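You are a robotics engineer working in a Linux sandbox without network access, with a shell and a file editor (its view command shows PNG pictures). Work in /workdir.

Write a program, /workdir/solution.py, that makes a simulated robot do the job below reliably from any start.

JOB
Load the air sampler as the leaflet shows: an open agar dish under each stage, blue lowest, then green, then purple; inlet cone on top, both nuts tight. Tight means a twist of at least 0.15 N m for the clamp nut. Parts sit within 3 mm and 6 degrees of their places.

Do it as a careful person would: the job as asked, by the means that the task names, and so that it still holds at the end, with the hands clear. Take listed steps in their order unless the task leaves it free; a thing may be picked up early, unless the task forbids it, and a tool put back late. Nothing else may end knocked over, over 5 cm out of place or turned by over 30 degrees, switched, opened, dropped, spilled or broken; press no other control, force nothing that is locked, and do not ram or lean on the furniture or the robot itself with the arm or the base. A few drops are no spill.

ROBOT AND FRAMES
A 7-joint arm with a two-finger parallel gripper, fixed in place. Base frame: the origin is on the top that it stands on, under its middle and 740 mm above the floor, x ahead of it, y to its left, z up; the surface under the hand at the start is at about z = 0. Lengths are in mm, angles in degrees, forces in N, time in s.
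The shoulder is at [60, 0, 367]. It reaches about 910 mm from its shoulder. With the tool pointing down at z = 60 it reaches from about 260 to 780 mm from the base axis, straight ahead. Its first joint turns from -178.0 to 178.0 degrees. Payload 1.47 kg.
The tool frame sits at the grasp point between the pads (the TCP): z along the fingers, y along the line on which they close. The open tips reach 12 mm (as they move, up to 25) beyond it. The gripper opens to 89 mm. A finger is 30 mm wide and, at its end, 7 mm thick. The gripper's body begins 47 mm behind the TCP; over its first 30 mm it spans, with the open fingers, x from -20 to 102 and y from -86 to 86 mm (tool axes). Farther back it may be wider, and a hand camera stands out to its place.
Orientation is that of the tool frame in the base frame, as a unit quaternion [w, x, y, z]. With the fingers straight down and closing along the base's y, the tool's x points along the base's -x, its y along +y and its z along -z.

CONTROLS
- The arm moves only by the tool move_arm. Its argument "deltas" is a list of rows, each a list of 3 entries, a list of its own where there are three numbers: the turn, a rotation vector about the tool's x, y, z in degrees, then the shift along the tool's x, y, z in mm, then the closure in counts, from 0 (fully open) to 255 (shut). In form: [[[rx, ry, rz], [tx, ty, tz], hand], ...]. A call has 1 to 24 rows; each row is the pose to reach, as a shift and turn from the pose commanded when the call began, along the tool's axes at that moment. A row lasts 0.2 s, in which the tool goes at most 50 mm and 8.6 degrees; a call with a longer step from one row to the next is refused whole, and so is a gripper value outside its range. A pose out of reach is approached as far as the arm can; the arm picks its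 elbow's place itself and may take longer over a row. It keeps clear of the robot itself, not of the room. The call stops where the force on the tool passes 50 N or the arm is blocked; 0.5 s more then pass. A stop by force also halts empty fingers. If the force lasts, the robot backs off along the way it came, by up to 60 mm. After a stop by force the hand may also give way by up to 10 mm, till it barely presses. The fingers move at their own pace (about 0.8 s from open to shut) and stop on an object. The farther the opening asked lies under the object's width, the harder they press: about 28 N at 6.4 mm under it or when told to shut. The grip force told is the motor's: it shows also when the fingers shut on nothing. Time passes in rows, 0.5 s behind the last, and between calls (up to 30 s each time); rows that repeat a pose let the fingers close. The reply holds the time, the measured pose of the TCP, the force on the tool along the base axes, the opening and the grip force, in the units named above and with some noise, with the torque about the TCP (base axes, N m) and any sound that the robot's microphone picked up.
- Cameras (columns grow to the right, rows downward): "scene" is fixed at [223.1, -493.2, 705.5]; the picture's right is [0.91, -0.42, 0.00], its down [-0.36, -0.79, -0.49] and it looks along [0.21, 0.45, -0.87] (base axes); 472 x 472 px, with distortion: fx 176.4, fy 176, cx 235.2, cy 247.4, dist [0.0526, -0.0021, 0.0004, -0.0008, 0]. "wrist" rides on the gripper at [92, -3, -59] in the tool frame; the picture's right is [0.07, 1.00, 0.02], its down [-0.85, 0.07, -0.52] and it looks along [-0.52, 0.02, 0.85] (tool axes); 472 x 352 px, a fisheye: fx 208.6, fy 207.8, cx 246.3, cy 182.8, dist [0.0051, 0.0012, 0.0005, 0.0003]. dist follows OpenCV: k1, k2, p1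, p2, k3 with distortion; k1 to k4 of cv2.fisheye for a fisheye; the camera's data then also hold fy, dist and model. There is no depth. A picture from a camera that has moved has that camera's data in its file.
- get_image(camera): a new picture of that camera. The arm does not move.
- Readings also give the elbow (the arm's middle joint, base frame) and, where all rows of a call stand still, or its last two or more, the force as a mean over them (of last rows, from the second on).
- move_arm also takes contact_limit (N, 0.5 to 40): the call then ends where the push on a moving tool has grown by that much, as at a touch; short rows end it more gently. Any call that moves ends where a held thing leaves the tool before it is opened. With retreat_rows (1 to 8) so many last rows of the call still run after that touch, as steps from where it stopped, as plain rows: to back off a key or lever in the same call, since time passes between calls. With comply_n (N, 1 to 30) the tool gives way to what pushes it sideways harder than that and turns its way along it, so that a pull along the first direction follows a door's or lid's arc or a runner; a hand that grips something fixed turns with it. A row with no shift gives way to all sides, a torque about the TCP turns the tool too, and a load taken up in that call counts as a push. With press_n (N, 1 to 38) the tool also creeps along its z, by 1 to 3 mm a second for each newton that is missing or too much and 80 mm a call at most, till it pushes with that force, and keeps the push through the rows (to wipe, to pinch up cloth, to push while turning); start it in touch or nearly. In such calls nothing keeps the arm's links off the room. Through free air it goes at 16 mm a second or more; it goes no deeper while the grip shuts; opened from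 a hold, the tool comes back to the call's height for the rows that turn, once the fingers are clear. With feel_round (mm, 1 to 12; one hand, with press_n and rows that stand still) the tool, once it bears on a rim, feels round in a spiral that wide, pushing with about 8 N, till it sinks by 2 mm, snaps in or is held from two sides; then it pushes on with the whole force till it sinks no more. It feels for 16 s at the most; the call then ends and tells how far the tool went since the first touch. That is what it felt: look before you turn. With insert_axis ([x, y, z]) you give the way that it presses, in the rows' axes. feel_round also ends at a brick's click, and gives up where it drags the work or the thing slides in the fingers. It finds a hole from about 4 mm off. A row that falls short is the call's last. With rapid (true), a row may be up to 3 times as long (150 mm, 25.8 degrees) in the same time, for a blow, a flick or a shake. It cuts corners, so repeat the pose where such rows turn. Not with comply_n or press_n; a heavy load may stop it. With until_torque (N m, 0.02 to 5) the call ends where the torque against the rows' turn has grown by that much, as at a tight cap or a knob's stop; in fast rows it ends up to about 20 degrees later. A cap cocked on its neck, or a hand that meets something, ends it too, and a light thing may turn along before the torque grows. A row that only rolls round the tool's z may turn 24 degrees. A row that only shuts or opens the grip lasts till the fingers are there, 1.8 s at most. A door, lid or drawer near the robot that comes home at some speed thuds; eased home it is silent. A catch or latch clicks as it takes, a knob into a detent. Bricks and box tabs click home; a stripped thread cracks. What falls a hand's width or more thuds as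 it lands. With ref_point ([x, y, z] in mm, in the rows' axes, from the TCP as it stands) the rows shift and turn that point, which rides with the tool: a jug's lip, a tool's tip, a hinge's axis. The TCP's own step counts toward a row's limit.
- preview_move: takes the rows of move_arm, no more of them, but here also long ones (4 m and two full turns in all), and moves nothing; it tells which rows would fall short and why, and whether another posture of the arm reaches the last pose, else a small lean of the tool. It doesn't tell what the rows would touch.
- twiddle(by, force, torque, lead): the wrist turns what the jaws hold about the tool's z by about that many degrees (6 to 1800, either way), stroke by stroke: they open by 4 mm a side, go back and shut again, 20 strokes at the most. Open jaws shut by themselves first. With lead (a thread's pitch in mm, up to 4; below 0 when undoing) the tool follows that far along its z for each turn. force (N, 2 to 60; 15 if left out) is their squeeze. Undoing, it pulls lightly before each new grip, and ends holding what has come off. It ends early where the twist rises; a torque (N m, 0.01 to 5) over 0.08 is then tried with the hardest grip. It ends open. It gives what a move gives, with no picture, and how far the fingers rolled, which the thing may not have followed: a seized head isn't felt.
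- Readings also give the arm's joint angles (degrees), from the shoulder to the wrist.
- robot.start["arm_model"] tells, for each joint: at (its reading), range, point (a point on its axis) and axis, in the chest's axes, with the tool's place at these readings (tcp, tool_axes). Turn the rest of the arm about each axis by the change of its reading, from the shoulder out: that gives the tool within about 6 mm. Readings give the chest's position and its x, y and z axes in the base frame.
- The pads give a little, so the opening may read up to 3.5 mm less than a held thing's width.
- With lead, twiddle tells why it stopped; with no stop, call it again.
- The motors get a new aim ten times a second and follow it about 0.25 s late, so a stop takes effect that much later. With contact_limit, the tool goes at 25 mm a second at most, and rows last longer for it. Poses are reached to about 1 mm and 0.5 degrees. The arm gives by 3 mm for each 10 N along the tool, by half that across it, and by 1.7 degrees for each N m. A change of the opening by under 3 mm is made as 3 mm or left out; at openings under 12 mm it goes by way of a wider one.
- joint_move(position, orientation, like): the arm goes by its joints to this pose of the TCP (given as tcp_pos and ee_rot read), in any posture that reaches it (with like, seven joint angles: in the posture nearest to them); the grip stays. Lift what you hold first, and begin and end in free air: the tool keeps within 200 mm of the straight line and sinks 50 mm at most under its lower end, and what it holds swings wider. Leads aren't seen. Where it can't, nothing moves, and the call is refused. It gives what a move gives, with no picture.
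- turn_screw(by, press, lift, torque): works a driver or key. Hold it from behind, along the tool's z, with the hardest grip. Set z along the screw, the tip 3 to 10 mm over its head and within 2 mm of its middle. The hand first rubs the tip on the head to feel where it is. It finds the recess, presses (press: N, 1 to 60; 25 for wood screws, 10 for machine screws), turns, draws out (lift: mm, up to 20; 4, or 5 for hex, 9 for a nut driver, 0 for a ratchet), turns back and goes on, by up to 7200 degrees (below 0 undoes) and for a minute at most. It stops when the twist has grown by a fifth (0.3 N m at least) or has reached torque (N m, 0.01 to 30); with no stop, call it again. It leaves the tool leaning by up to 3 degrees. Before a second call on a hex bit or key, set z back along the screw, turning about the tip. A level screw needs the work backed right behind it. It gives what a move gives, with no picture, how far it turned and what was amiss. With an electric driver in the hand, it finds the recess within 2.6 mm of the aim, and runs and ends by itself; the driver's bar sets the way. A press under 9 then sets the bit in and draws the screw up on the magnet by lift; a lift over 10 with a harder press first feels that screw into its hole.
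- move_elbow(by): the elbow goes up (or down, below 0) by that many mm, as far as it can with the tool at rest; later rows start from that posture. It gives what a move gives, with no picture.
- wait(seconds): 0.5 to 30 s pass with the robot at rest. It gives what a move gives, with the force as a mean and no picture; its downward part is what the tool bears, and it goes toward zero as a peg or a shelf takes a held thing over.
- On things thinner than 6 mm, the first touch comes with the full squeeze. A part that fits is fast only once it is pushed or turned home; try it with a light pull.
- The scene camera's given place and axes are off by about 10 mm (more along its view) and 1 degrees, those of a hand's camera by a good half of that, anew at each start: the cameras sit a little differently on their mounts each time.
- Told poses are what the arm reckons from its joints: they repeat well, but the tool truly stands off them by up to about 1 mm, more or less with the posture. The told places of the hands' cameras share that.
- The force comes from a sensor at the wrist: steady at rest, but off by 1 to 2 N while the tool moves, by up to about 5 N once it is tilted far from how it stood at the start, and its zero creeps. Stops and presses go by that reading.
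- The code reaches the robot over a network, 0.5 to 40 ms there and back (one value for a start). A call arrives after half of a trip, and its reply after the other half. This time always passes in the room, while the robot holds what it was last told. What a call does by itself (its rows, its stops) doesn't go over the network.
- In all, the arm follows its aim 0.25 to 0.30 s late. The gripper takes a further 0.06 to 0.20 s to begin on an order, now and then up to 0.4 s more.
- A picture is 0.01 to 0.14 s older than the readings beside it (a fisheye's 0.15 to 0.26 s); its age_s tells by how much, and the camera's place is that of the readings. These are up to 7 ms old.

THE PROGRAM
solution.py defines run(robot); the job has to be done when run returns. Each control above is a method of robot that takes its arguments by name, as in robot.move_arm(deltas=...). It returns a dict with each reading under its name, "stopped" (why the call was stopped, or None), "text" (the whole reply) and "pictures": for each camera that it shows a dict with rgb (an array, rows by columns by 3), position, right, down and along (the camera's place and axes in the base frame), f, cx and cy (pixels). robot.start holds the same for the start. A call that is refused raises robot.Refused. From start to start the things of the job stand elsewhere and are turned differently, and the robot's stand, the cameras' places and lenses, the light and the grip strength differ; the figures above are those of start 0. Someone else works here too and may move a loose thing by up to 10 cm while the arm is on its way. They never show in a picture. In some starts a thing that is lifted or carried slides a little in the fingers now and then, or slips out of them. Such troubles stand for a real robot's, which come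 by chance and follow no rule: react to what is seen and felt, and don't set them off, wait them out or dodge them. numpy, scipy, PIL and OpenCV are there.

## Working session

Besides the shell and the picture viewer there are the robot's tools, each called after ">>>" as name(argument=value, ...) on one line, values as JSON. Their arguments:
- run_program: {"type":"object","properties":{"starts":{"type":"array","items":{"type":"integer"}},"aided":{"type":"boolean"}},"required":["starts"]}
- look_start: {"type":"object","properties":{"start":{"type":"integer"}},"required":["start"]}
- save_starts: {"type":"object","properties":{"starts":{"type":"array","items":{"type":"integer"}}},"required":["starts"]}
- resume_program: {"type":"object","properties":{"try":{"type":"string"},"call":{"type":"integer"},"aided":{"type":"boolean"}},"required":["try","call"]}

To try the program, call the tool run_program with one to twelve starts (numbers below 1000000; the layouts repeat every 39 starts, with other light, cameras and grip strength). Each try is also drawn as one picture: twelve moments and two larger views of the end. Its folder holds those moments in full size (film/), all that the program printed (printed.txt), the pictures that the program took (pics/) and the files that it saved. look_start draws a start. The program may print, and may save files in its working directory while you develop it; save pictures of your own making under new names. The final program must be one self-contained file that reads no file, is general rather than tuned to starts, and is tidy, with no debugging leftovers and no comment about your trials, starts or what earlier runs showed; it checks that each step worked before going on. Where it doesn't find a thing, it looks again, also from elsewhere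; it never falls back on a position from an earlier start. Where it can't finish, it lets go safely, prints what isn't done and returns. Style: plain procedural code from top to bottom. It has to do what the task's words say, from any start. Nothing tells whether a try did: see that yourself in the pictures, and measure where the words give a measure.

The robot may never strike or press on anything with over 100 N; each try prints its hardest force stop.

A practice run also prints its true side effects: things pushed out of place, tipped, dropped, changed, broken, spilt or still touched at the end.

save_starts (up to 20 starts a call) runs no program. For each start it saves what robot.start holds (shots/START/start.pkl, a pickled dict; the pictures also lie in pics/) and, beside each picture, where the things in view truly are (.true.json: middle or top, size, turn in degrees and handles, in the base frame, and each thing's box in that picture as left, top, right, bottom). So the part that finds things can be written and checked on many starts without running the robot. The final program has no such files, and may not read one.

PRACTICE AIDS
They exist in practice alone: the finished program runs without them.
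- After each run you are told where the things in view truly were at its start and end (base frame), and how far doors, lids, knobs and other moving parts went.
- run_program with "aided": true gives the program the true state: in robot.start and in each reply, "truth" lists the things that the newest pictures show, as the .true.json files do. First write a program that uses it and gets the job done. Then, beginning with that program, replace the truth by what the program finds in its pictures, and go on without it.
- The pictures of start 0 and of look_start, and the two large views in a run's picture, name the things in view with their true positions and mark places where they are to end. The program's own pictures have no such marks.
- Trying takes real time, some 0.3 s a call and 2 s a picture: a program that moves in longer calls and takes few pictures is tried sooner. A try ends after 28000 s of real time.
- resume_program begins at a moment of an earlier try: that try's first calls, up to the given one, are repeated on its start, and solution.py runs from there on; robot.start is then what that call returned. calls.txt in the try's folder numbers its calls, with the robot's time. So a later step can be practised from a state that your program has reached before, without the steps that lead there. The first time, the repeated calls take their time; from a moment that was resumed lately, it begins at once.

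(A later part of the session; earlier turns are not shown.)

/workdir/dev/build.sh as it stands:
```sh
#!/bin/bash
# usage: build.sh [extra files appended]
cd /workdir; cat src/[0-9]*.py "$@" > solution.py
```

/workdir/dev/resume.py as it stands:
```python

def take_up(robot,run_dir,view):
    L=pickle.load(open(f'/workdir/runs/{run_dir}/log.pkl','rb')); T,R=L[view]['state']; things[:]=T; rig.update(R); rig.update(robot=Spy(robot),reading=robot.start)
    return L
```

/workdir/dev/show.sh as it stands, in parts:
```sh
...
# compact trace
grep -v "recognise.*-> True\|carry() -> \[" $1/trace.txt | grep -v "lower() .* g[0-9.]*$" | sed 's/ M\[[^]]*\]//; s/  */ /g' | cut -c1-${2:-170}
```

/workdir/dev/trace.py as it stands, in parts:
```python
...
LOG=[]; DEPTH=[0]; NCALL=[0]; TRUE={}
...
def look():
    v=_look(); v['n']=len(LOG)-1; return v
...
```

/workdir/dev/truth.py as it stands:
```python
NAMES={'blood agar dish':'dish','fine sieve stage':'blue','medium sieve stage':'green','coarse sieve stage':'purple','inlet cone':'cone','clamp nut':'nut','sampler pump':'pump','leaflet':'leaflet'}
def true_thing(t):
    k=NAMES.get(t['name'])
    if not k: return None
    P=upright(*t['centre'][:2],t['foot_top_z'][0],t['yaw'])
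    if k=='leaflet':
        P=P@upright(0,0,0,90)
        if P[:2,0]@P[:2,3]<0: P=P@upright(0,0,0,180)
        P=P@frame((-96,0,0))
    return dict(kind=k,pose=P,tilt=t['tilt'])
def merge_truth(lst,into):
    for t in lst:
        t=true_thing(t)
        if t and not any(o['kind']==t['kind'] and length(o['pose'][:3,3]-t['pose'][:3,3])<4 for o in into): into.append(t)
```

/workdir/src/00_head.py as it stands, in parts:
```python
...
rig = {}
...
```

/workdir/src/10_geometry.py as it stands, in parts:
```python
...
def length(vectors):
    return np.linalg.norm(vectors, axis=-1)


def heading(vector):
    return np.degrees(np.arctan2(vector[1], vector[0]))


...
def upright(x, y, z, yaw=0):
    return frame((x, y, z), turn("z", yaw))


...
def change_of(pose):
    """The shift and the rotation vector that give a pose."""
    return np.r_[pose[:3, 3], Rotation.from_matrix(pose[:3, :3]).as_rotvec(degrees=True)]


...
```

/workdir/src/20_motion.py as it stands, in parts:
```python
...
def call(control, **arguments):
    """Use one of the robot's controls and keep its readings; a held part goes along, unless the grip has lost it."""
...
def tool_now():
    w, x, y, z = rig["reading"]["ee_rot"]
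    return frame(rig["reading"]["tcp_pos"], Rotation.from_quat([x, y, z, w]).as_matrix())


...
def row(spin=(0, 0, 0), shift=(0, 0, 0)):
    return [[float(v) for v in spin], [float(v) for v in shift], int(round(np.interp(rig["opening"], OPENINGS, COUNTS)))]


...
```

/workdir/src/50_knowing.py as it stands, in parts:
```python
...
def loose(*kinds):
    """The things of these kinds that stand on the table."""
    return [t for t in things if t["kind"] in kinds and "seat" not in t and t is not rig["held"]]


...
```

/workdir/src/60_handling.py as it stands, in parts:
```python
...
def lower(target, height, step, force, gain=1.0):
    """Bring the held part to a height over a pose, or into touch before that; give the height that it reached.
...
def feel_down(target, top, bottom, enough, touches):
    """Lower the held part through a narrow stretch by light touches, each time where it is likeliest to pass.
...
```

>>> run_program(starts=[6,7,8,9,10,11,12,13,14,15,16,17], aided=true)

```text
start 6: the program ran to its end; ended at 1105 s after 574 calls; force stops 0; side effects: none; picture: runs/015_start6/film.png
truly, at the start (base frame, mm): blood agar dish middle [283.0, 171.0, 4.0], turned -145.0 degrees; fine sieve stage middle [356.0, -211.0, 10.0], turned -51.0 degrees; blood agar dish middle [400.0, 215.0, 4.0], turned -20.0 degrees; medium sieve stage middle [592.0, -22.0, 10.0], turned -66.0 degrees; blood agar dish middle [523.0, 72.0, 4.0], turned 56.0 degrees; coarse sieve stage middle [472.0, -155.0, 10.0], turned -19.0 degrees; inlet cone middle [586.0, -224.0, 23.0], turned -107.0 degrees; clamp nut middle [141.0, 37.0, 6.0], turned 160.0 degrees; clamp nut middle [326.0, 384.0, 6.0], turned 88.0 degrees; sampler pump middle [371.0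, 59.0, 76.0], turned -40.0 degrees
truly, at the end (base frame, mm): fine sieve stage middle [372.0, 59.0, 72.0], turned -39.0 degrees; medium sieve stage middle [372.0, 58.0, 96.0], turned -40.0 degrees; coarse sieve stage middle [372.0, 59.0, 120.0], turned -40.0 degrees; inlet cone middle [372.0, 58.0, 157.0], turned -39.0 degrees; clamp nut middle [333.0, 90.0, 150.0], turned -161.0 degrees; clamp nut middle [410.0, 26.0, 150.0], turned -79.0 degrees; sampler pump middle [371.0, 58.0, 76.0], turned -40.0 degrees; leaflet middle [655.0, 190.0, 131.0], turned -52.0 degrees

start 7: the program ran to its end; ended at 3035 s after 2036 calls; force stops 0; side effects: none; picture: runs/015_start7/film.png
truly, at the start (base frame, mm): blood agar dish middle [517.0, 469.0, -2.0], turned 139.0 degrees; fine sieve stage middle [227.0, -179.0, 3.0], turned -166.0 degrees; blood agar dish middle [284.0, 609.0, -2.0], turned 15.0 degrees; medium sieve stage middle [384.0, 27.0, 3.0], turned 60.0 degrees; blood agar dish middle [302.0, 453.0, -2.0], turned -43.0 degrees; coarse sieve stage middle [201.0, 138.0, 3.0], turned -116.0 degrees; inlet cone middle [434.0, -191.0, 16.0], turned -79.0 degrees; clamp nut middle [470.0, 331.0, 0.0], turned 138.0 degrees; clamp nut middle [204.0, 475.0, 0.0], turned -26.0 degrees; leaflet middle [650.0, 158.0, 124.0], turned -91.0 degrees; sampler pump middle [376.0, 275.0, 69.0], turned -79.0 degrees
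truly, at the end (base frame, mm): fine sieve stage middle [374.0, 278.0, 65.0], turned -79.0 degrees; medium sieve stage middle [374.0, 278.0, 89.0], turned 101.0 degrees; coarse sieve stage middle [373.0, 277.0, 113.0], turned -79.0 degrees; inlet cone middle [374.0, 278.0, 150.0], turned 101.0 degrees; clamp nut middle [365.0, 326.0, 144.0], turned -142.0 degrees; clamp nut middle [384.0, 228.0, 144.0], turned -67.0 degrees; sampler pump middle [374.0, 277.0, 69.0], turned -79.0 degrees; leaflet middle [650.0, 158.0, 124.0], turned -91.0 degrees

start 8: the program ran to its end; ended at 929 s after 422 calls; force stops 0; side effects: none; picture: runs/015_start8/film.png
truly, at the start (base frame, mm): blood agar dish middle [419.0, 285.0, 6.0], turned -94.0 degrees; fine sieve stage middle [552.0, -284.0, 11.0], turned -167.0 degrees; blood agar dish middle [278.0, 324.0, 6.0], turned 40.0 degrees; medium sieve stage middle [576.0, 84.0, 11.0], turned -58.0 degrees; blood agar dish middle [103.0, 398.0, 6.0], turned 130.0 degrees; coarse sieve stage middle [455.0, -85.0, 11.0], turned -7.0 degrees; inlet cone middle [653.0, -187.0, 24.0], turned 175.0 degrees; clamp nut middle [323.0, 289.0, 8.0], turned -25.0 degrees; clamp nut middle [271.0, 406.0, 8.0], turned 39.0 degrees; sampler pump middle [419.0, 149.0, 78.0], turned -37.0 degrees; leaflet middle [610.0, 376.0, 132.0], turned -34.0 degrees
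truly, at the end (base frame, mm): fine sieve stage middle [419.0, 148.0, 73.0], turned 143.0 degrees; medium sieve stage middle [419.0, 148.0, 97.0], turned -37.0 degrees; coarse sieve stage middle [419.0, 149.0, 121.0], turned -37.0 degrees; inlet cone middle [419.0, 148.0, 158.0], turned -37.0 degrees; clamp nut middle [379.0, 178.0, 152.0], turned -73.0 degrees; clamp nut middle [459.0, 118.0, 152.0], turned -132.0 degrees; sampler pump middle [419.0, 148.0, 78.0], turned -37.0 degrees; leaflet middle [610.0, 376.0, 132.0], turned -34.0 degrees

start 9: the program ran to its end; ended at 854 s after 403 calls; force stops 0; side effects: none; picture: runs/015_start9/film.png
truly, at the start (base frame, mm): blood agar dish middle [423.0, 132.0, -2.0], turned 168.0 degrees; fine sieve stage middle [270.0, -334.0, 4.0], turned -136.0 degrees; blood agar dish middle [601.0, -24.0, -2.0], turned 53.0 degrees; medium sieve stage middle [410.0, -35.0, 4.0], turned 14.0 degrees; blood agar dish middle [668.0, -125.0, -2.0], turned -75.0 degrees; coarse sieve stage middle [-127.0, -270.0, 4.0], turned 83.0 degrees; inlet cone middle [138.0, -344.0, 17.0], turned 27.0 degrees; clamp nut middle [389.0, -284.0, 0.0], turned 50.0 degrees; clamp nut middle [582.0, 79.0, 0.0], turned 14.0 degrees; sampler pump middle [287.0, -192.0, 70.0], turned -145.0 degrees
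truly, at the end (base frame, mm): fine sieve stage middle [288.0, -193.0, 66.0], turned 35.0 degrees; medium sieve stage middle [287.0, -193.0, 90.0], turned -145.0 degrees; coarse sieve stage middle [288.0, -192.0, 114.0], turned -145.0 degrees; inlet cone middle [287.0, -192.0, 150.0], turned 35.0 degrees; clamp nut middle [328.0, -163.0, 144.0], turned 106.0 degrees; clamp nut middle [246.0, -221.0, 144.0], turned -62.0 degrees; sampler pump middle [287.0, -192.0, 70.0], turned -145.0 degrees; leaflet middle [541.0, -376.0, 124.0], turned -141.0 degrees

start 10: the program ran to its end; ended at 1123 s after 613 calls; force stops 0; side effects: none; picture: runs/015_start10/film.png
truly, at the start (base frame, mm): blood agar dish middle [471.0, 505.0, 3.0], turned 31.0 degrees; fine sieve stage middle [286.0, -89.0, 9.0], turned -123.0 degrees; blood agar dish middle [339.0, 632.0, 3.0], turned 162.0 degrees; medium sieve stage middle [131.0, 192.0, 9.0], turned 109.0 degrees; blood agar dish middle [489.0, 235.0, 3.0], turned 36.0 degrees; coarse sieve stage middle [365.0, 71.0, 9.0], turned -38.0 degrees; inlet cone middle [589.0, 12.0, 22.0], turned 175.0 degrees; clamp nut middle [296.0, 430.0, 5.0], turned 87.0 degrees; clamp nut middle [454.0, 282.0, 5.0], turned -72.0 degrees
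truly, at the end (base frame, mm): fine sieve stage middle [362.0, 279.0, 71.0], turned -89.0 degrees; medium sieve stage middle [362.0, 279.0, 95.0], turned 91.0 degrees; coarse sieve stage middle [362.0, 279.0, 119.0], turned 90.0 degrees; inlet cone middle [362.0, 279.0, 156.0], turned -90.0 degrees; clamp nut middle [362.0, 228.0, 149.0], turned 23.0 degrees; clamp nut middle [361.0, 328.0, 149.0], turned -33.0 degrees; sampler pump middle [362.0, 278.0, 75.0], turned -89.0 degrees; leaflet middle [673.0, 355.0, 130.0], turned -89.0 degrees

start 11: the program ran to its end; ended at 938 s after 448 calls; force stops 0; side effects: none; picture: runs/015_start11/film.png
truly, at the start (base frame, mm): blood agar dish middle [502.0, 33.0, 3.0], turned 35.0 degrees; fine sieve stage middle [177.0, -125.0, 8.0], turned -89.0 degrees; blood agar dish middle [463.0, 307.0, 3.0], turned -74.0 degrees; medium sieve stage middle [231.0, 96.0, 8.0], turned 56.0 degrees; blood agar dish middle [420.0, 594.0, 3.0], turned 63.0 degrees; coarse sieve stage middle [430.0, -106.0, 8.0], turned -92.0 degrees; inlet cone middle [223.0, -238.0, 21.0], turned 62.0 degrees; clamp nut middle [514.0, 169.0, 5.0], turned -159.0 degrees; clamp nut middle [192.0, 422.0, 5.0], turned 103.0 degrees; sampler pump middle [411.0, 161.0, 75.0], turned -77.0 degrees
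truly, at the end (base frame, mm): fine sieve stage middle [411.0, 161.0, 70.0], turned 103.0 degrees; medium sieve stage middle [411.0, 162.0, 94.0], turned 103.0 degrees; coarse sieve stage middle [411.0, 161.0, 118.0], turned 103.0 degrees; inlet cone middle [411.0, 161.0, 155.0], turned 103.0 degrees; clamp nut middle [399.0, 210.0, 149.0], turned -82.0 degrees; clamp nut middle [422.0, 113.0, 149.0], turned -94.0 degrees; sampler pump middle [410.0, 161.0, 75.0], turned -77.0 degrees; leaflet middle [658.0, -18.0, 129.0], turned -103.0 degrees

start 12: the program ran to its end; ended at 937 s after 448 calls; force stops 0; side effects: none; picture: runs/015_start12/film.png
truly, at the start (base frame, mm): blood agar dish middle [373.0, 221.0, 3.0], turned -113.0 degrees; fine sieve stage middle [159.0, -225.0, 8.0], turned -117.0 degrees; blood agar dish middle [72.0, 297.0, 3.0], turned 78.0 degrees; medium sieve stage middle [396.0, 117.0, 8.0], turned -66.0 degrees; blood agar dish middle [252.0, 458.0, 3.0], turned -42.0 degrees; coarse sieve stage middle [314.0, -317.0, 8.0], turned -10.0 degrees; inlet cone middle [318.0, -140.0, 21.0], turned 58.0 degrees; clamp nut middle [154.0, 153.0, 5.0], turned 131.0 degrees; clamp nut middle [300.0, 403.0, 5.0], turned -39.0 degrees; leaflet middle [555.0, 36.0, 129.0], turned -90.0 degrees; sampler pump middle [280.0, 9.0, 75.0], turned -74.0 degrees
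truly, at the end (base frame, mm): fine sieve stage middle [280.0, 10.0, 70.0], turned -74.0 degrees; medium sieve stage middle [280.0, 10.0, 94.0], turned -74.0 degrees; coarse sieve stage middle [280.0, 9.0, 118.0], turned -74.0 degrees; inlet cone middle [280.0, 10.0, 155.0], turned 106.0 degrees; clamp nut middle [266.0, 58.0, 149.0], turned -117.0 degrees; clamp nut middle [293.0, -39.0, 149.0], turned 129.0 degrees; sampler pump middle [280.0, 10.0, 75.0], turned -74.0 degrees; leaflet middle [555.0, 36.0, 129.0], turned -90.0 degrees

start 13: the program ran to its end; ended at 851 s after 384 calls; force stops 0; side effects: none; picture: runs/015_start13/film.png
truly, at the start (base frame, mm): blood agar dish middle [539.0, 25.0, -2.0], turned 84.0 degrees; fine sieve stage middle [395.0, -3.0, 3.0], turned -131.0 degrees; blood agar dish middle [764.0, 96.0, -2.0], turned -65.0 degrees; medium sieve stage middle [184.0, -232.0, 3.0], turned -110.0 degrees; blood agar dish middle [619.0, -15.0, -2.0], turned 174.0 degrees; coarse sieve stage middle [368.0, -209.0, 3.0], turned -166.0 degrees; inlet cone middle [157.0, -399.0, 16.0], turned 144.0 degrees; clamp nut middle [585.0, 160.0, 0.0], turned 10.0 degrees; clamp nut middle [671.0, 67.0, 0.0], turned -172.0 degrees
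truly, at the end (base frame, mm): fine sieve stage middle [525.0, -150.0, 65.0], turned -153.0 degrees; medium sieve stage middle [525.0, -149.0, 89.0], turned 27.0 degrees; coarse sieve stage middle [525.0, -149.0, 113.0], turned 27.0 degrees; inlet cone middle [525.0, -150.0, 150.0], turned -153.0 degrees; clamp nut middle [480.0, -172.0, 143.0], turned -91.0 degrees; clamp nut middle [569.0, -127.0, 144.0], turned -164.0 degrees; sampler pump middle [524.0, -150.0, 69.0], turned -153.0 degrees; leaflet middle [604.0, -328.0, 124.0], turned -162.0 degrees

start 14: the program ran to its end; ended at 877 s after 418 calls; force stops 0; side effects: none; picture: runs/015_start14/film.png
truly, at the start (base frame, mm): blood agar dish middle [397.0, 269.0, 0.0], turned -50.0 degrees; fine sieve stage middle [397.0, -70.0, 5.0], turned 7.0 degrees; blood agar dish middle [337.0, 374.0, 0.0], turned 147.0 degrees; medium sieve stage middle [211.0, -57.0, 5.0], turned 167.0 degrees; blood agar dish middle [557.0, 373.0, 0.0], turned -56.0 degrees; coarse sieve stage middle [184.0, -277.0, 5.0], turned -20.0 degrees; inlet cone middle [369.0, -222.0, 18.0], turned 156.0 degrees; clamp nut middle [224.0, 264.0, 2.0], turned -79.0 degrees; clamp nut middle [352.0, 442.0, 2.0], turned -20.0 degrees; sampler pump middle [334.0, 99.0, 71.0], turned -80.0 degrees; leaflet middle [589.0, 90.0, 126.0], turned -86.0 degrees
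truly, at the end (base frame, mm): fine sieve stage middle [334.0, 99.0, 67.0], turned 100.0 degrees; medium sieve stage middle [334.0, 99.0, 91.0], turned 100.0 degrees; coarse sieve stage middle [333.0, 99.0, 115.0], turned 100.0 degrees; inlet cone middle [334.0, 99.0, 152.0], turned -79.0 degrees; clamp nut middle [325.0, 148.0, 146.0], turned -58.0 degrees; clamp nut middle [342.0, 50.0, 146.0], turned 152.0 degrees; sampler pump middle [333.0, 99.0, 71.0], turned -80.0 degrees; leaflet middle [589.0, 90.0, 126.0], turned -86.0 degrees

start 15: the program ran to its end; ended at 1196 s after 1039 calls; force stops 0; side effects: none; picture: runs/015_start15/film.png
truly, at the start (base frame, mm): blood agar dish middle [227.0, 144.0, -2.0], turned 115.0 degrees; fine sieve stage middle [186.0, -105.0, 3.0], turned 131.0 degrees; blood agar dish middle [354.0, 417.0, -2.0], turned -149.0 degrees; medium sieve stage middle [311.0, -363.0, 3.0], turned -30.0 degrees; blood agar dish middle [128.0, 303.0, -2.0], turned -177.0 degrees; coarse sieve stage middle [388.0, -199.0, 3.0], turned 111.0 degrees; inlet cone middle [485.0, -352.0, 16.0], turned -123.0 degrees; clamp nut middle [291.0, 319.0, 0.0], turned 107.0 degrees; clamp nut middle [304.0, 205.0, 0.0], turned 101.0 degrees; leaflet middle [590.0, 77.0, 124.0], turned -84.0 degrees; sampler pump middle [354.0, 2.0, 69.0], turned -88.0 degrees
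truly, at the end (base frame, mm): fine sieve stage middle [354.0, 2.0, 65.0], turned 91.0 degrees; medium sieve stage middle [353.0, 2.0, 89.0], turned 91.0 degrees; coarse sieve stage middle [353.0, 2.0, 113.0], turned -89.0 degrees; inlet cone middle [354.0, 2.0, 150.0], turned -88.0 degrees; clamp nut middle [354.0, -48.0, 144.0], turned -66.0 degrees; clamp nut middle [352.0, 52.0, 144.0], turned 134.0 degrees; sampler pump middle [353.0, 2.0, 69.0], turned -89.0 degrees; leaflet middle [590.0, 77.0, 124.0], turned -84.0 degrees

start 16: the program ran to its end; ended at 865 s after 402 calls; force stops 0; side effects: none; picture: runs/015_start16/film.png
truly, at the start (base frame, mm): blood agar dish middle [405.0, 204.0, 5.0], turned -13.0 degrees; fine sieve stage middle [243.0, -186.0, 11.0], turned 71.0 degrees; blood agar dish middle [457.0, 528.0, 5.0], turned 81.0 degrees; medium sieve stage middle [277.0, -396.0, 11.0], turned -143.0 degrees; blood agar dish middle [309.0, 313.0, 5.0], turned -89.0 degrees; coarse sieve stage middle [508.0, -170.0, 11.0], turned 91.0 degrees; inlet cone middle [376.0, -241.0, 24.0], turned -77.0 degrees; clamp nut middle [235.0, 268.0, 7.0], turned -78.0 degrees; clamp nut middle [188.0, 344.0, 7.0], turned 176.0 degrees
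truly, at the end (base frame, mm): fine sieve stage middle [375.0, 24.0, 73.0], turned 125.0 degrees; medium sieve stage middle [375.0, 25.0, 96.0], turned -55.0 degrees; coarse sieve stage middle [375.0, 24.0, 120.0], turned 125.0 degrees; inlet cone middle [374.0, 25.0, 157.0], turned -55.0 degrees; clamp nut middle [346.0, 65.0, 151.0], turned -160.0 degrees; clamp nut middle [403.0, -17.0, 151.0], turned 15.0 degrees; sampler pump middle [374.0, 24.0, 77.0], turned -55.0 degrees; leaflet middle [592.0, 172.0, 131.0], turned -78.0 degrees

start 17: the program ran to its end; ended at 906 s after 409 calls; force stops 0; side effects: none; picture: runs/015_start17/film.png
truly, at the start (base frame, mm): blood agar dish middle [343.0, 198.0, 4.0], turned -145.0 degrees; fine sieve stage middle [102.0, -198.0, 10.0], turned -155.0 degrees; blood agar dish middle [253.0, 494.0, 4.0], turned 144.0 degrees; medium sieve stage middle [47.0, -334.0, 10.0], turned 16.0 degrees; blood agar dish middle [356.0, 283.0, 4.0], turned 19.0 degrees; coarse sieve stage middle [243.0, -321.0, 10.0], turned 131.0 degrees; inlet cone middle [401.0, -149.0, 23.0], turned 79.0 degrees; clamp nut middle [451.0, 336.0, 6.0], turned 17.0 degrees; clamp nut middle [198.0, 266.0, 6.0], turned -30.0 degrees; sampler pump middle [305.0, -18.0, 76.0], turned -90.0 degrees; leaflet middle [562.0, -52.0, 130.0], turned -95.0 degrees; reagent jar cap middle [623.0, 612.0, 95.0], turned -95.0 degrees
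truly, at the end (base frame, mm): fine sieve stage middle [305.0, -18.0, 72.0], turned -90.0 degrees; medium sieve stage middle [304.0, -18.0, 96.0], turned -90.0 degrees; coarse sieve stage middle [305.0, -17.0, 120.0], turned 90.0 degrees; inlet cone middle [305.0, -18.0, 157.0], turned 90.0 degrees; clamp nut middle [304.0, -68.0, 150.0], turned -164.0 degrees; clamp nut middle [304.0, 32.0, 150.0], turned -25.0 degrees; sampler pump middle [304.0, -18.0, 76.0], turned -90.0 degrees; leaflet middle [562.0, -52.0, 130.0], turned -95.0 degrees
```

```bash
cd /workdir/dev && python3 summ.py 015 6; cat ../runs/015_*/printed.txt | head
```

```text
015_start6 T di:1, bl:0,1, di:1, gr:0,1, di:1, pu:4X,8X,0,14X,i!Pg!p!p!0,1, co:1, nu:P1, nu:1, 0.64/0.22 0.45/0.22 0.03/0.22 t1104.8
      382 516.5 ! move_arm stopped in row 5: the held thing left the tool; the commanded pose is now the measured one [526.9, -56.2, 89.4] op 52.4 g 0.0
      453 624.5 travel([ -9.6 1.4 12.1 166.4 9.5 46.9 4. ]) -> False
015_start7 T di:2, bl:0,4X,3,8X,2,14X,i!P1,4X,8X,1,14X,i!P1,4X,8X,14X,i!P2,4X,8X,14X,i!P2,4X,8X,3,14X,i!P4X,2,8X,1,14X,i!P4X,4,8X,2,14X,i!P4X,2,8X,3,1, di:1, gr:4X,2,8X,2,14X,i!P4X,8X,3,11, di:1, pu:P4X,3,1, co:1, nu:3, nu:4X,2,s!6, 0.62/0.22 0.48/0.22 0.03/0.22 t3035.4
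015_start8 T di:1, bl:0,1, di:1, gr:2,4X,0,1, di:1, pu:2,1, co:1, nu:3, nu:2, 0.68/0.22 0.34/0.22 0.00/0.22 t928.5
015_start9 T di:1, bl:0,1, di:1, gr:1,1, di:1, pu:0,1, co:1, nu:1, nu:4X,1, 0.70/0.22 0.36/0.22 0.00/0.22 t854.1
015_start10 T di:1, bl:1,1, di:g!p!g!p!1, gr:P0,1, di:1, pu:0,4X,0,8X,0,14X,i!P0,1, co:g!p!1, nu:1, nu:3, 0.67/0.22 0.51/0.22 0.00/0.22 t1123.4
      3 1.7 !REFUSED joint_move it found no way there; nothing moved
      136 194.2 ! move_arm stopped in row 5: the held thing left the tool; the commanded pose is now the measured one [471.4, 503.5, 99.1] op 44.8 g 0.0
      479 658.7 ! move_arm stopped in row 6: the held thing left the tool; the commanded pose is now the measured one [588.0, 11.5, 117.7] op 17.2 g 0.1
015_start11 T di:1, bl:P0,2, di:g!p!1, gr:P0,1, di:1, pu:0,1, co:1, nu:1, nu:1, 0.53/0.22 0.44/0.22 0.00/0.22 t938.2
015_start12 T di:g!p!1, bl:0,2, di:1, gr:0,2, di:1, pu:g!p!p!1,1, co:1, nu:P1, nu:1, 0.62/0.22 0.39/0.22 0.00/0.22 t936.9
      66 100.3 ! move_arm stopped in row 5: the held thing left the tool; the commanded pose is now the measured one [373.3, 220.8, 99.4] op 44.5 g 0.1
      256 358.0 ! move_arm stopped in row 6: the held thing left the tool; the commanded pose is now the measured one [312.7, -318.3, 97.4] op 52.5 g 0.1
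015_start13 T di:1, bl:0,1, di:1, gr:1,1, di:1, pu:0,1, co:1, nu:1, nu:2, 0.70/0.22 0.45/0.22 0.00/0.22 t851.4
015_start14 T di:1, bl:0,1, di:1, gr:P0,1, di:1, pu:g!p!0,1, co:1, nu:1, nu:1, 0.76/0.22 0.47/0.22 0.00/0.22 t876.8
015_start15 T di:Fp!1, bl:P0,3, di:i!Pi!PFp!1, gr:0,1, di:1, pu:1,1, co:1, nu:1, nu:2, 0.64/0.22 0.55/0.22 0.00/0.22 t1196.0
      56 87.4 !REFUSED joint_move it found no way there; nothing moved
      58 88.7 !REFUSED joint_move it found no way there; nothing moved
      60 89.9 !REFUSED joint_move it found no way there; nothing moved
      62 91.0 !REFUSED joint_move it found no way there; nothing moved
      64 92.0 !REFUSED joint_move it found no way there; nothing moved
      64 92.0 travel([ -3.1 -11.3 59.3 175.8 44.5 13.8 -8. ]) -> False
015_start16 T di:g!p!1, bl:0,1, di:1, gr:0,1, di:1, pu:0,1, co:1, nu:4, nu:3, 0.64/0.22 0.49/0.22 0.00/0.22 t865.0
015_start17 T di:1, bl:P1,1, di:1, gr:0,1, di:1, pu:1,2, co:2, nu:1, nu:1, 0.62/0.22 0.45/0.22 0.00/0.22 t906.5
```

```bash
cd /workdir/dev && cat > tr.py <<'E'
import sys,re
# tr.py run from to : compact trace between call numbers
a,b=int(sys.argv[2]),int(sys.argv[3]); pk=[]
for l in open(f'/workdir/runs/{sys.argv[1]}/trace.txt'):
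    w=l.split()
    if not a<=int(w[0])<=b: continue
    s=' '.join(w[2:]).replace('[ ','[').replace(' ]',']')
    if s.startswith('lower()'):
        if 'STOP' in s: pk.append(re.sub(r'lower\(\) -> (\S+)\d of (\S+) miss(\[.*?\]).*',r'\1\3',s))
        continue
    if re.match(r'recognise.*-> True',s) and len(sys.argv)<5 or re.match(r'carry\(\) -> \[|park ->|pick\(|insert\(|load ->',s): continue
    if pk: print('      pecks',' '.join(pk)); pk=[]
    s=re.sub(r'@\[.*?l[\d.]+(?=[,)])','',s); s=re.sub(r' M\[.*?\]','',s); s=re.sub(r'(feel_down.*\)) off.*',r'\1',s)
    print(w[0],s[:170])
E
python3 tr.py 015_start7 40 480
```

```text
53 measure_pump() -> True pump@[375.7 275.4 -9.2] y100.8 l0.0 ERR[-0.3 0.4 -0.2] yaw-0.2 tilt0 mount[1.72, 1.82, -4.89, -0.67, 0.11, -0.5] table-9.2
53 survey -> True
53 load(dish, 0, 62, 58)
67 grip(dish) -> True op48.4 F[-0.1, -0.2, -0.5] g18.5
67 pick -> way cost24 lean0 direct=True
69 see_in_hand(view17) -> True [0.3 0.1 28.6] swing[-1. 0.1] like0.89 ERR[-0.1 -0.8 -0.7] yaw0.0 tilt0
74 see_in_hand(view18) -> True [0.2 -0. 28.9] swing[-0.9 0.2] like0.87 ERR[0.3 -0.7 -0.3] yaw0.0 tilt1
74 pump_in_place(view18) -> True off[-0.14, -0.16, -0.68] like0.65 ERR[-0.1 0.3 -0.2] yaw-0.9 tilt0
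      pecks 2.6[-0.2 0.4] -0.3[-0.9 -1.]
82 feel_down() -> True (4, -3, 2.0, 4)
84 seated(dish, [0. 0. 58.] y-95.0 l0.0, view19) -> True off[-0.5 -0.4 -0.2 0.9 0.1 0.] like0.80 ERR[0.7 -0.6 -0.2] yaw0.0 tilt1
84 insert -> True
89 seated(dish, [0. 0. 58.] y-95.0 l0.0, view20) -> True off[-0.3 1.1 -0.2 3.1 -1.5 -0.] like0.87 ERR[0.7 -0.6 -0.2] yaw0.0 tilt0
89 load(blue, 0, 149, 62)
103 grip(blue) -> True op60.1 F[-0.4, 0.1, -1.2] g27.1
103 pick -> way cost55 lean0 direct=True
105 see_in_hand(view23) -> True [-0.8 -0. 26.4] swing[0.1 0.1] like0.74 ERR[-1.2 -0.6 -1.] yaw-0.3 tilt0
110 see_in_hand(view24) -> True [-0.5 0.3 26.5] swing[0. 0.1] like0.73 ERR[0.1 -0.9 -0.9] yaw-0.2 tilt0
110 pump_in_place(view24) -> True off[0.47, -0.04, -0.29] like0.54 ERR[-0.4 0.8 -0.2] yaw-0.5 tilt0
115 feel_down() -> True (87, 68, 69.5, 4)
      pecks 9.7[0.3 -0.3] 11.1[0.3 -0.1] 12.7[0.9 0.3] 11.6[0.7 -0.1]
130 feel_down() -> False (10, -3, 2.5, 4)
134 see_in_hand(view25) -> True [-0.7 0.4 26.5] swing[-2.4 -0.1] like0.74 ERR[0.5 -0.3 1.8] yaw-0.3 tilt3
134 pump_in_place(view25) -> True off[0.26, -0.12, -0.38] like0.56 ERR[-0.2 0.6 -0.2] yaw-0.6 tilt0
      pecks 79.8[-0.2 -0.3] 82.7[0.3 -0.1] 85.9[0.3 0.2]
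150 feel_down() -> True (87, 68, 69.5, 8)
      pecks 10.1[0.2 -0.3] 11.3[0.4 -0.3] 10.8[0.6 0.3] 8.9[0.2 0.3] 8.5[0.4 0.5] 9.2[0.7 0.5] 10.7[0.5 0.4] 10.9[0.1 0.]
183 feel_down() -> False (10, -3, 2.5, 8)
187 see_in_hand(view26) -> True [-1.1 0.2 26.4] swing[-6.3 -0.] like0.73 ERR[0.3 -0.7 4.1] yaw-0.3 tilt5
187 pump_in_place(view26) -> True off[0.34, 0.13, -0.35] like0.55 ERR[-0.5 -0.3 -0.2] yaw-0.6 tilt0
      pecks 86.6[-0. -0.1] 86.8[-0.3 1.6]
200 feel_down() -> True (87, 68, 69.5, 14)
      pecks 8.2[0.1 -0.5] 9.9[0.5 -0.4] 12.1[0.2 -0.5] 11.9[0.5 -0.] 13.9[0.2 -0.3] 15.9[0.1 -0.1] 16.6[0.7 0.3] 16.7[0.2 0.2] 16.4[0.3 0.5] 18.1[-0.1 0.2] 16.8[0.7 0.6] 18.2[0.2 0.4] 19.0[0.2 0.7] 20.2[-0. 0.5]
257 feel_down() -> False (10, -3, 2.5, 14)
258 insert -> False
258 park()
263 see_in_hand(view27) -> True [-2.4 0.3 26.7] swing[-8.1 -0.1] like0.72 ERR[0.2 -0.8 1.2] yaw0.2 tilt2
      pecks -0.3[0.1 0.4]
281 measure_pump() -> True pump@[375.5 276. -9.9] y100.7 l0.0 ERR[-0.5 -0. -0.9] yaw-0.3 tilt0 mount[1.93, 1.83, -4.7, -0.61, 0.05, -0.42] table-9.9
295 grip(blue) -> True op60.1 F[0.0, 0.2, -1.1] g27.1
295 pick -> way cost29 lean0 direct=True
297 see_in_hand(view34) -> True [-1.1 0.5 26.6] swing[-0. -0.3] like0.73 ERR[-0.1 -0.9 -0.1] yaw-0.0 tilt1
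302 see_in_hand(view35) -> True [-1.1 0.2 26.8] swing[-0.3 -0.2] like0.73 ERR[0.5 -1.2 -0.6] yaw-0.3 tilt0
302 pump_in_place(view35) -> True off[-0.31, 0.14, -0.28] like0.54 ERR[-0.6 -0.4 -0.9] yaw-0.6 tilt0
      pecks 87.1[-0.2 0.6]
311 feel_down() -> True (87, 68, 69.5, 4)
      pecks 11.1[0.6 -0.6] 12.4[0.9 -0.4] 13.2[0.7 -0.5] 14.9[0.4 -0.4]
328 feel_down() -> False (10, -3, 2.5, 4)
332 see_in_hand(view36) -> True [-1.4 0.2 26.9] swing[0.1 -0.1] like0.73 ERR[0.7 -1.1 -0.5] yaw-0.4 tilt0
332 pump_in_place(view36) -> True off[-0.19, -0.05, -0.26] like0.53 ERR[-0.5 -0.2 -0.9] yaw-0.6 tilt0
      pecks 86.8[0.5 0.1] 73.1[-0.1 -0.6] 74.9[0.2 -0.6] 76.3[0.4 0.1] 77.7[0.5 -0.2] 76.5[0.6 0.3] 76.3[0.4 0.2] 76.3[0.4 0.3]
362 feel_down() -> False (87, 68, 69.5, 8)
365 see_in_hand(view37) -> True [-1.1 0.5 26.8] swing[-10.7 -0.1] like0.70 ERR[0.5 1.3 10.3] yaw-0.0 tilt11
365 pump_in_place(view37) -> True off[-0.07, -0.13, -0.39] like0.56 ERR[-0.4 -0.1 -0.9] yaw-0.7 tilt0
      pecks 87.6[-0.1 0.4]
372 feel_down() -> True (87, 68, 69.5, 14)
      pecks 10.9[0.7 -0.9] 12.6[0.7 -1.1] 14.1[0.5 -0.8] 16.3[0.7 -0.6] 18.6[0.4 -0.8] 19.2[0.8 -0.6] 20.4[0.5 -0.5] 21.7[0.4 -0.6] 23.5[0.5 -0.5] 24.2[0.5 -0.4] 22.8[0.5 -0.3] 24.1[0.5 -0.4] 9.0[0.4 -0.] 11.4[0.6 -0.3]
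430 feel_down() -> False (10, -3, 2.5, 14)
432 insert -> False
432 park()
437 see_in_hand(view38) -> True [-2.6 0.5 27.5] swing[-13.3 -0.] like0.71 ERR[-0.6 -2.4 1.9] yaw-0.6 tilt4
      pecks -0.3[0. 0.8]
454 measure_pump() -> True pump@[375.3 276.1 -9.5] y100.7 l0.0 ERR[-0.7 0.1 -0.5] yaw-0.3 tilt0 mount[1.78, 1.75, -4.81, -0.68, 0.07, -0.43] table-9.5
468 grip(blue) -> True op60.1 F[-0.4, 0.3, -1.7] g27.5
468 pick -> way cost25 lean0 direct=True
470 see_in_hand(view45) -> True [-0.3 0.1 25.9] swing[0.6 0.] like0.74 ERR[0.3 -1.9 -0.1] yaw0.2 tilt1
475 see_in_hand(view46) -> True [-0.5 -0. 25.6] swing[0.6 0.1] like0.74 ERR[0. -1.3 -0.6] yaw-0.5 tilt0
475 pump_in_place(view46) -> True off[3.11, 0.35, -0.23] like0.51 ERR[-1.6 3.1 -0.5] yaw-0.5 tilt0
```

```bash
cd /workdir/dev && grep -l "feel_round\|press_n\|comply" ../runs/*/* *.py 2>/dev/null | head; ls ../runs/015_start7; sed -n 111,122p ../runs/015_start7/calls.txt | cut -c1-200; awk '$1>=302 && $1<=330' ../runs/015_start7/trace.txt | grep lower | sed 's/  */ /g' | cut -c1-130; python3 tr.py 015_start7 1480 1960 | grep -v "pump_in\|pick ->\|grip(" | cut -c1-200
```

```text
calls.txt
film
film.png
log.pkl
pics
printed.txt
solution.py
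trace.txt
111 161.6 s move_arm
112 163.0 s move_arm
113 163.8 s move_arm
114 169.3 s move_arm
115 172.2 s move_arm
116 175.0 s move_arm
117 176.2 s move_arm
118 178.1 s move_arm
119 179.1 s move_arm
120 179.8 s move_arm
121 180.6 s move_arm
122 182.1 s move_arm
 303 423.5 lower() -> 93.76 of 94 miss[ 0.2 -0.9] F[0.1, 0.1, -1.0] M[-0.02, 0.03, 0.0] g28.0
 304 424.7 lower() -> 89.76 of 89.6 miss[-0.4 0.3] F[0.0, 0.1, -0.8] M[-0.01, 0.0, 0.01] g27.7
 305 425.5 lower() -> 89.16 of 89.3 miss[ 0.8 -0.3] F[0.1, 0.2, -0.9] M[-0.03, 0.02, 0.01] g27.5
 306 426.2 lower() -> 88.27 of 89 miss[-0.5 0.3] F[-0.1, 0.1, -1.0] M[-0.03, -0.02, 0.01] g27.6
 307 427.9 lower() -> 87.17 of 68 miss[-0.2 0.6] F[-0.3, 0.1, 0.4] M[-0.02, -0.02, 0.02] g27.8 STOP
 308 428.9 lower() -> 90.07 of 89.76655874226694 miss[-0.7 -0.4] F[0.1, 0.4, -1.1] M[-0.07, 0.02, 0.0] g27.3
 309 429.6 lower() -> 89.86 of 89.46655874226694 miss[0.4 0.2] F[-0.1, 0.3, -1.3] M[-0.06, -0.01, 0.01] g26.7
 311 438.2 lower() -> 67.56 of 68 miss[ 0.4 -0.8] F[-0.1, 0.1, -0.8] M[-0.03, -0.03, 0.0] g27.4
 312 440.9 lower() -> 17.57 of 17 miss[ 0.1 -0.8] F[1.5, -2.5, 0.0] M[-0.12, 0.0, 0.02] g27.8
 313 442.3 lower() -> 12.37 of 12.6 miss[ 0.8 -0.5] F[2.1, -3.8, 0.6] M[-0.11, -0.08, 0.06] g27.7
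 314 443.1 lower() -> 12.37 of 12.3 miss[ 0.8 -0.5] F[2.1, -3.7, 0.5] M[-0.1, -0.08, 0.05] g27.6
 315 443.8 lower() -> 12.27 of 12 miss[ 0.8 -0.5] F[3.1, -5.1, 0.6] M[-0.15, -0.1, 0.13] g27.5
 316 444.9 lower() -> 11.17 of -3 miss[ 0.6 -0.6] F[0.3, -0.8, -0.6] M[-0.01, -0.05, -0.01] g27.1 STOP
 317 445.9 lower() -> 13.77 of 13.771215605724633 miss[ 0.7 -1.6] F[1.7, -2.2, -2.0] M[-0.03, 0.01, -0.02] g27.4
 318 446.6 lower() -> 13.67 of 13.471215605724634 miss[ 0.9 -1.4] F[1.5, -3.9, -0.4] M[-0.13, -0.02, 0.04] g27.8
 319 447.4 lower() -> 13.57 of 13.171215605724633 miss[ 1. -1.4] F[4.4, -5.8, 0.1] M[-0.07, -0.03, -0.04] g27.3
 320 448.7 lower() -> 12.47 of -3 miss[ 0.9 -0.4] F[0.5, -0.6, -0.5] M[-0.04, -0.01, 0.01] g27.3 STOP
 321 449.6 lower() -> 14.77 of 15.070733474408184 miss[ 0.5 -1.5] F[1.4, -1.9, -1.9] M[-0.04, -0.08, 0.05] g27.6
 322 450.4 lower() -> 14.96 of 14.770733474408186 miss[ 0.5 -1.3] F[0.9, -3.7, -1.1] M[-0.14, -0.12, 0.03] g27.4
 323 451.2 lower() -> 14.57 of 14.470733474408185 miss[ 0.6 -1.4] F[1.4, -5.6, -0.4] M[-0.09, -0.08, -0.04] g27.8
 324 452.7 lower() -> 13.27 of -3 miss[ 0.7 -0.5] F[0.3, -0.3, -1.3] M[-0.04, -0.02, 0.03] g27.8 STOP
 325 453.6 lower() -> 15.57 of 15.871206196521056 miss[ 1. -1.1] F[1.7, -2.2, -1.8] M[-0.02, 0.0, 0.07] g27.5
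 326 454.4 lower() -> 16.17 of 15.571206196521057 miss[ 0.9 -1.3] F[2.8, -3.2, -2.1] M[-0.05, -0.01, 0.11] g27.5
 327 455.4 lower() -> 15.87 of 15.271206196521057 miss[ 0.9 -1.3] F[4.1, -6.0, -0.7] M[-0.17, -0.09, 0.16] g27.2
 328 456.7 lower() -> 14.97 of -3 miss[ 0.4 -0.4] F[0.4, -0.4, -1.3] M[-0.05, -0.01, -0.01] g27.0 STOP
      pecks 11.2[0.2 -0.3] 12.7[0.3 -0.1] 14.4[0.3 0.1] 15.7[0.4 0.1] 16.3[0.3 0.3] 18.4[0.3 0.1] 19.8[0.3 0.4] 21.7[0.2 0.3]
1508 feel_down() -> False (10, -3, 2.5, 8)
1511 see_in_hand(view117) -> True [-2.2 0.1 27.] swing[-0. 0.] like0.70 ERR[0.7 -1. -1.3] yaw-0.1 tilt0
      pecks 62.4[0.4 -0.2] 62.9[-0.7 1.3]
1520 feel_down() -> True (63, 44, 45.5, 14)
      pecks 9.6[0.2 -0.7] 11.4[0.3 -0.5] 12.8[0.3 0.1] 13.6[0.5 -0.] 13.9[0.2 0.1] 15.9[0.3 -0.] 15.2[0.5 0.5] 17.4[0.1 0.6] 19.6[-0. 0.2] 20.9[0.5 0.5] 22.4[0.3 0.6] 24.3[0. 0.7] 24.0[0.1 0.7] 26.9[0
1577 feel_down() -> False (10, -3, 2.5, 14)
1578 insert -> False
1578 park()
1583 see_in_hand(view118) -> True [-3.4 0.2 26.6] swing[-0.4 -0.] like0.70 ERR[0.3 -1.5 -0.4] yaw-0.0 tilt1
      pecks -0.0[-0.3 -0.2]
1601 measure_pump() -> True pump@[374.2 277.3 -9.6] y100.9 l0.0 ERR[-0.8 0.3 -0.6] yaw-0.1 tilt0 mount[1.42, 1.88, -4.89, -0.64, 0.2, -0.5] table-9.6
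1617 see_in_hand(view125) -> True [-1.1 -0.1 25.8] swing[0.4 -0.] like0.70 ERR[0.4 -1.3 -1.1] yaw-0.0 tilt0
1622 see_in_hand(view126) -> True [-0.7 0.3 25.7] swing[-0. -0.1] like0.73 ERR[0.4 -1.2 -0.6] yaw-0.1 tilt0
      pecks 63.5[-0.2 0.2] 49.4[0.3 -0.9] 50.8[0.9 0.] 51.9[0.6 0.4]
1637 feel_down() -> False (63, 44, 45.5, 4)
1640 see_in_hand(view127) -> True [-0.9 -0. 25.9] swing[-0.1 -0.] like0.71 ERR[0.6 -0.5 -0.6] yaw-0.1 tilt0
      pecks 49.3[0.5 -0.5] 50.6[-0.1 -0.3] 50.9[0.4 0.2] 51.8[0.3 0.1] 54.2[-0.2 0.] 56.5[0.1 0.4] 58.7[0.2 0.4] 58.7[0.3 0.3]
1672 feel_down() -> False (63, 44, 45.5, 8)
1675 see_in_hand(view128) -> True [-1.2 0.3 25.9] swing[-1.1 -0.] like0.71 ERR[0.5 -1. 0.4] yaw0.1 tilt1
      pecks 62.6[-0.2 -0.2] 63.1[-0.1 1.2] 46.1[0.3 -1.7]
1690 feel_down() -> True (63, 44, 45.5, 14)
      pecks 8.4[-0.1 -0.6] 8.7[0.1 -0.5] 8.8[0.5 -0.1] 11.3[0.2 0.3] 13.7[0.2 0.2] 15.4[0.4 0.1] 17.3[0.1 0.4] 11.5[0.3 0.4] 12.4[0.5 0.6] 13.6[0.1 0.6] 1.7[-0. 0.8]
1736 feel_down() -> True (10, -3, 2.5, 14)
1738 seated(green, [0. 0. 86.] y-0.0 l0.0, view129) -> True off[-0.3 -0.2 0.6 -1.1 0.7 -0.6] like0.41 ERR[0.2 -0.7 1.4] yaw-0.1 tilt4
1738 insert -> True
1743 seated(green, [0. 0. 86.] y-0.0 l0.0, view130) -> True off[-0.1 -0.4 -0.8 0.1 0.2 0.] like0.77 ERR[-0.8 -0.7 -0.6] yaw-0.1 tilt0
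1743 load(dish, 0, 110, 106)
1758 see_in_hand(view133) -> True [1.1 0.1 27.9] swing[-1.2 0.] like0.89 ERR[-0.1 -0.9 -1.] yaw-0.0 tilt0
1763 see_in_hand(view134) -> True [1.1 -0. 27.8] swing[-1. 0.1] like0.84 ERR[0. -0.9 -0.3] yaw-0.0 tilt1
      pecks -0.0[0.4 -0.1]
1768 feel_down() -> True (4, -3, 2.0, 4)
1770 seated(dish, [0. 0. 106.] y-115.0 l0.0, view135) -> True off[0.4 0.3 0.2 0.4 0.3 0.] like0.85 ERR[-0.8 -0.7 -0.6] yaw-0.0 tilt0
1770 insert -> True
1775 seated(dish, [0. 0. 106.] y-115.0 l0.0, view136) -> True off[-0.3 0.5 0.1 0.9 0.5 -0.] like0.88 ERR[-0.8 -0.7 -0.6] yaw-0.0 tilt0
1775 load(purple, 0, 149, 110)
1791 see_in_hand(view139) -> True [7.5 0.2 28.3] swing[-32.9 -0.] like0.46 ERR[0. 0.4 1.4] yaw-0.5 tilt0
1791 park()
1796 see_in_hand(view140) -> True [7.4 -0.1 28.8] swing[-32.9 0.5] like0.45 ERR[-0.7 0.5 0.9] yaw-0.3 tilt1
      pecks 1.4[0.2 -0.3]
1815 see_in_hand(view143) -> True [-0.8 -0.2 25.8] swing[0.2 0.1] like0.67 ERR[-0.9 -0.1 0.1] yaw-0.3 tilt0
1820 see_in_hand(view144) -> True [-0.7 0.2 26.2] swing[0.2 -0.] like0.67 ERR[0.1 -0.6 -0.9] yaw-0.4 tilt0
      pecks 22.9[-0.1 -0.8] 25.2[0.4 -0.] 26.2[-0.2 -0.1] 27.8[0.3 0.3]
1836 feel_down() -> False (39, 20, 21.5, 4)
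1839 see_in_hand(view145) -> True [-0.6 0.4 26.5] swing[-1.9 0.] like0.67 ERR[0.4 -0.3 0.9] yaw-0.1 tilt2
      pecks 25.3[0.3 0.1] 26.4[-0. -0.1] 27.9[-0. 0.2]
1853 feel_down() -> True (39, 20, 21.5, 8)
      pecks 0.4[0.3 -0.5]
1855 feel_down() -> True (10, -3, 2.5, 8)
1857 seated(purple, [0. 0. 110.] y-0.0 l0.0, view146) -> True off[-0.3 0.1 0.8 -0.2 -1.7 0.1] like0.65 ERR[0.2 0.3 0.4] yaw-0.1 tilt1
1857 insert -> True
1862 seated(purple, [0. 0. 110.] y-0.0 l0.0, view147) -> True off[-0.2 0.1 -0.6 -0.1 0.3 0.1] like0.75 ERR[0.2 -0.7 -0.6] yaw-0.1 tilt0
1862 load(cone, 0, 156, 134)
1877 see_in_hand(view150) -> True [-0.8 0. 53.8] swing[0.3 0.3] like0.82 ERR[-1. -0.1 0.4] yaw-0.6 tilt0
1882 see_in_hand(view151) -> True [-0.5 -0.1 53.8] swing[-0.1 0.3] like0.60 ERR[-0.3 0.1 -0.4] yaw0.1 tilt0
      pecks 0.2[0.5 0.]
1888 feel_down() -> True (22, -3, 3, 4)
1890 seated(cone, [0. 0. 134.] y180.0 l0.0, view152) -> True off[-0.3 0.2 0.3 -0.2 0.2 0.8] like0.65 ERR[0.2 -0.7 -0.6] yaw-1.1 tilt0
1890 insert -> True
1895 seated(cone, [0. 0. 134.] y180.0 l0.0, view153) -> True off[-0.7 -0. 0.2 -0.3 0.4 0.7] like0.63 ERR[0.2 -0.7 -0.6] yaw-1.1 tilt0
1895 load(nut, 50, 156, 150)
1911 see_in_hand(view156) -> True [-0.3 0.1 32.5] swing[0.5 -0.] like0.73 ERR[-0.4 -0.9 -0.] yaw0.0 tilt0
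1916 see_in_hand(view157) -> True [-0.2 0.1 33.1] swing[-0.4 -0.] like0.58 ERR[-0.3 -0.5 -1.1] yaw0.0 tilt0
      pecks 5.7[0.3 -0.2] 6.3[0.5 1.1] 0.1[0. -0.9]
1925 feel_down() -> True (6, -3, 3.0, 4)
1927 seated(nut, [50. 0. 150.] y-35.0 l0.0, view158) -> True off[-0.8 -0.5 -0.1 0.3 -1. 0.] like0.57 ERR[-0.3 0.4 -0.6] yaw0.0 tilt0
1927 insert -> True
1928 ! twiddle fingers rolled: 1090.0 | strokes: 7 [365.1, 325.7, 169.9] op 40.4 g 0.1
1929 ! twiddle fingers rolled: 890.0 | strokes: 6 [364.2, 325.3, 167.2] op 38.4 g 0.1
1929 screw(5.50) -> ['5.50', '0']
1933 seated(nut, [50. 0. 144.5] y-35.0 l0.0, view159) -> True off[-0.1 0.4 -0.1 -0.1 0.8 0.] like0.82 ERR[-0.3 0.4 -1.1] yaw0.0 tilt0
1933 load(nut, -50, 156, 150)
1948 see_in_hand(view162) -> True [-1.3 0.2 33.4] swing[-0.5 0.1] like0.61 ERR[-0. -2.2 -1.6] yaw0.0 tilt0
1954 see_in_hand(view163) -> True [-1.1 0.4 33.5] swing[-1.4 0.1] like0.63 ERR[0.8 -1.4 -1.7] yaw0.0 tilt1
```

```bash
cd /workdir && cat > dev/e3.py <<'E'

def run(robot):
    L=take_up(robot,'015_start7',24); t=rig['held']; rig['in hand'][:3,3]=[-.5,.3,26.5]
    call('wait',seconds=.5); P=loose('pump')[0]['pose']
    T=min((P@upright(0,0,62,y) for y in (0,180)),key=lambda T:abs(heading((np.linalg.inv(T)@t['pose'])[:3,0])))
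    def rep(s): r=rig['reading']; print(s,f"t{r['time']}",(t['pose']-T)[:3,3],change_of(t['pose']@np.linalg.inv(T))[3:],'F',r['wrist_force'],'M',r['moment'],str(r['stopped'] or '')[:70])
    def mv(s,d,n=1,still=0,**k):
        d=tool_now()[:3,:3].T@np.array(d,float)
        try: call('move_arm',deltas=[row(shift=d*min(i,n)/n) for i in range(1,n+1+still)],**k); rep(s)
        except robot.Refused as e: print(s,'refused',e)
    def truth():
        look(); print('  true',[(x['name'][:6],x['centre'],x['tilt']) for x in LOG[-1]['truth'] if length(np.array(x['centre'][:2])-P[:2,3])<20])
    rep('start'); truth()
    mv('down20',(0,0,-20),5)
    u=P[:3,0]
    for k in range(3): mv('+x',u*.7,2)
    for k in range(7): mv('-x',-u*.7,2)
    for k in range(5): mv('+x',u*.7,2)
    mv('comply still',(0,0,0),4,comply_n=1)
    mv('up',(0,0,20),5); mv('+x',u*1.5,2)
    mv('comply down',(0,0,-50),12,comply_n=1)
    mv('comply down touch',(0,0,-20),20,comply_n=1,contact_limit=4); truth()
    mv('up',(0,0,60-(t['pose']-T)[2,3]),12); mv('+x',u*1.5,2)
    mv('press+comply',(0,0,0),24,comply_n=1,press_n=3)
    mv('press',(0,0,0),24,press_n=3); truth()
    mv('feel',(0,0,0),4,press_n=4,feel_round=2); print(rig['reading']['text'][-300:]); truth()
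E
dev/build.sh dev/truth.py dev/trace.py dev/resume.py dev/e3.py
```

```text
(no output)
```

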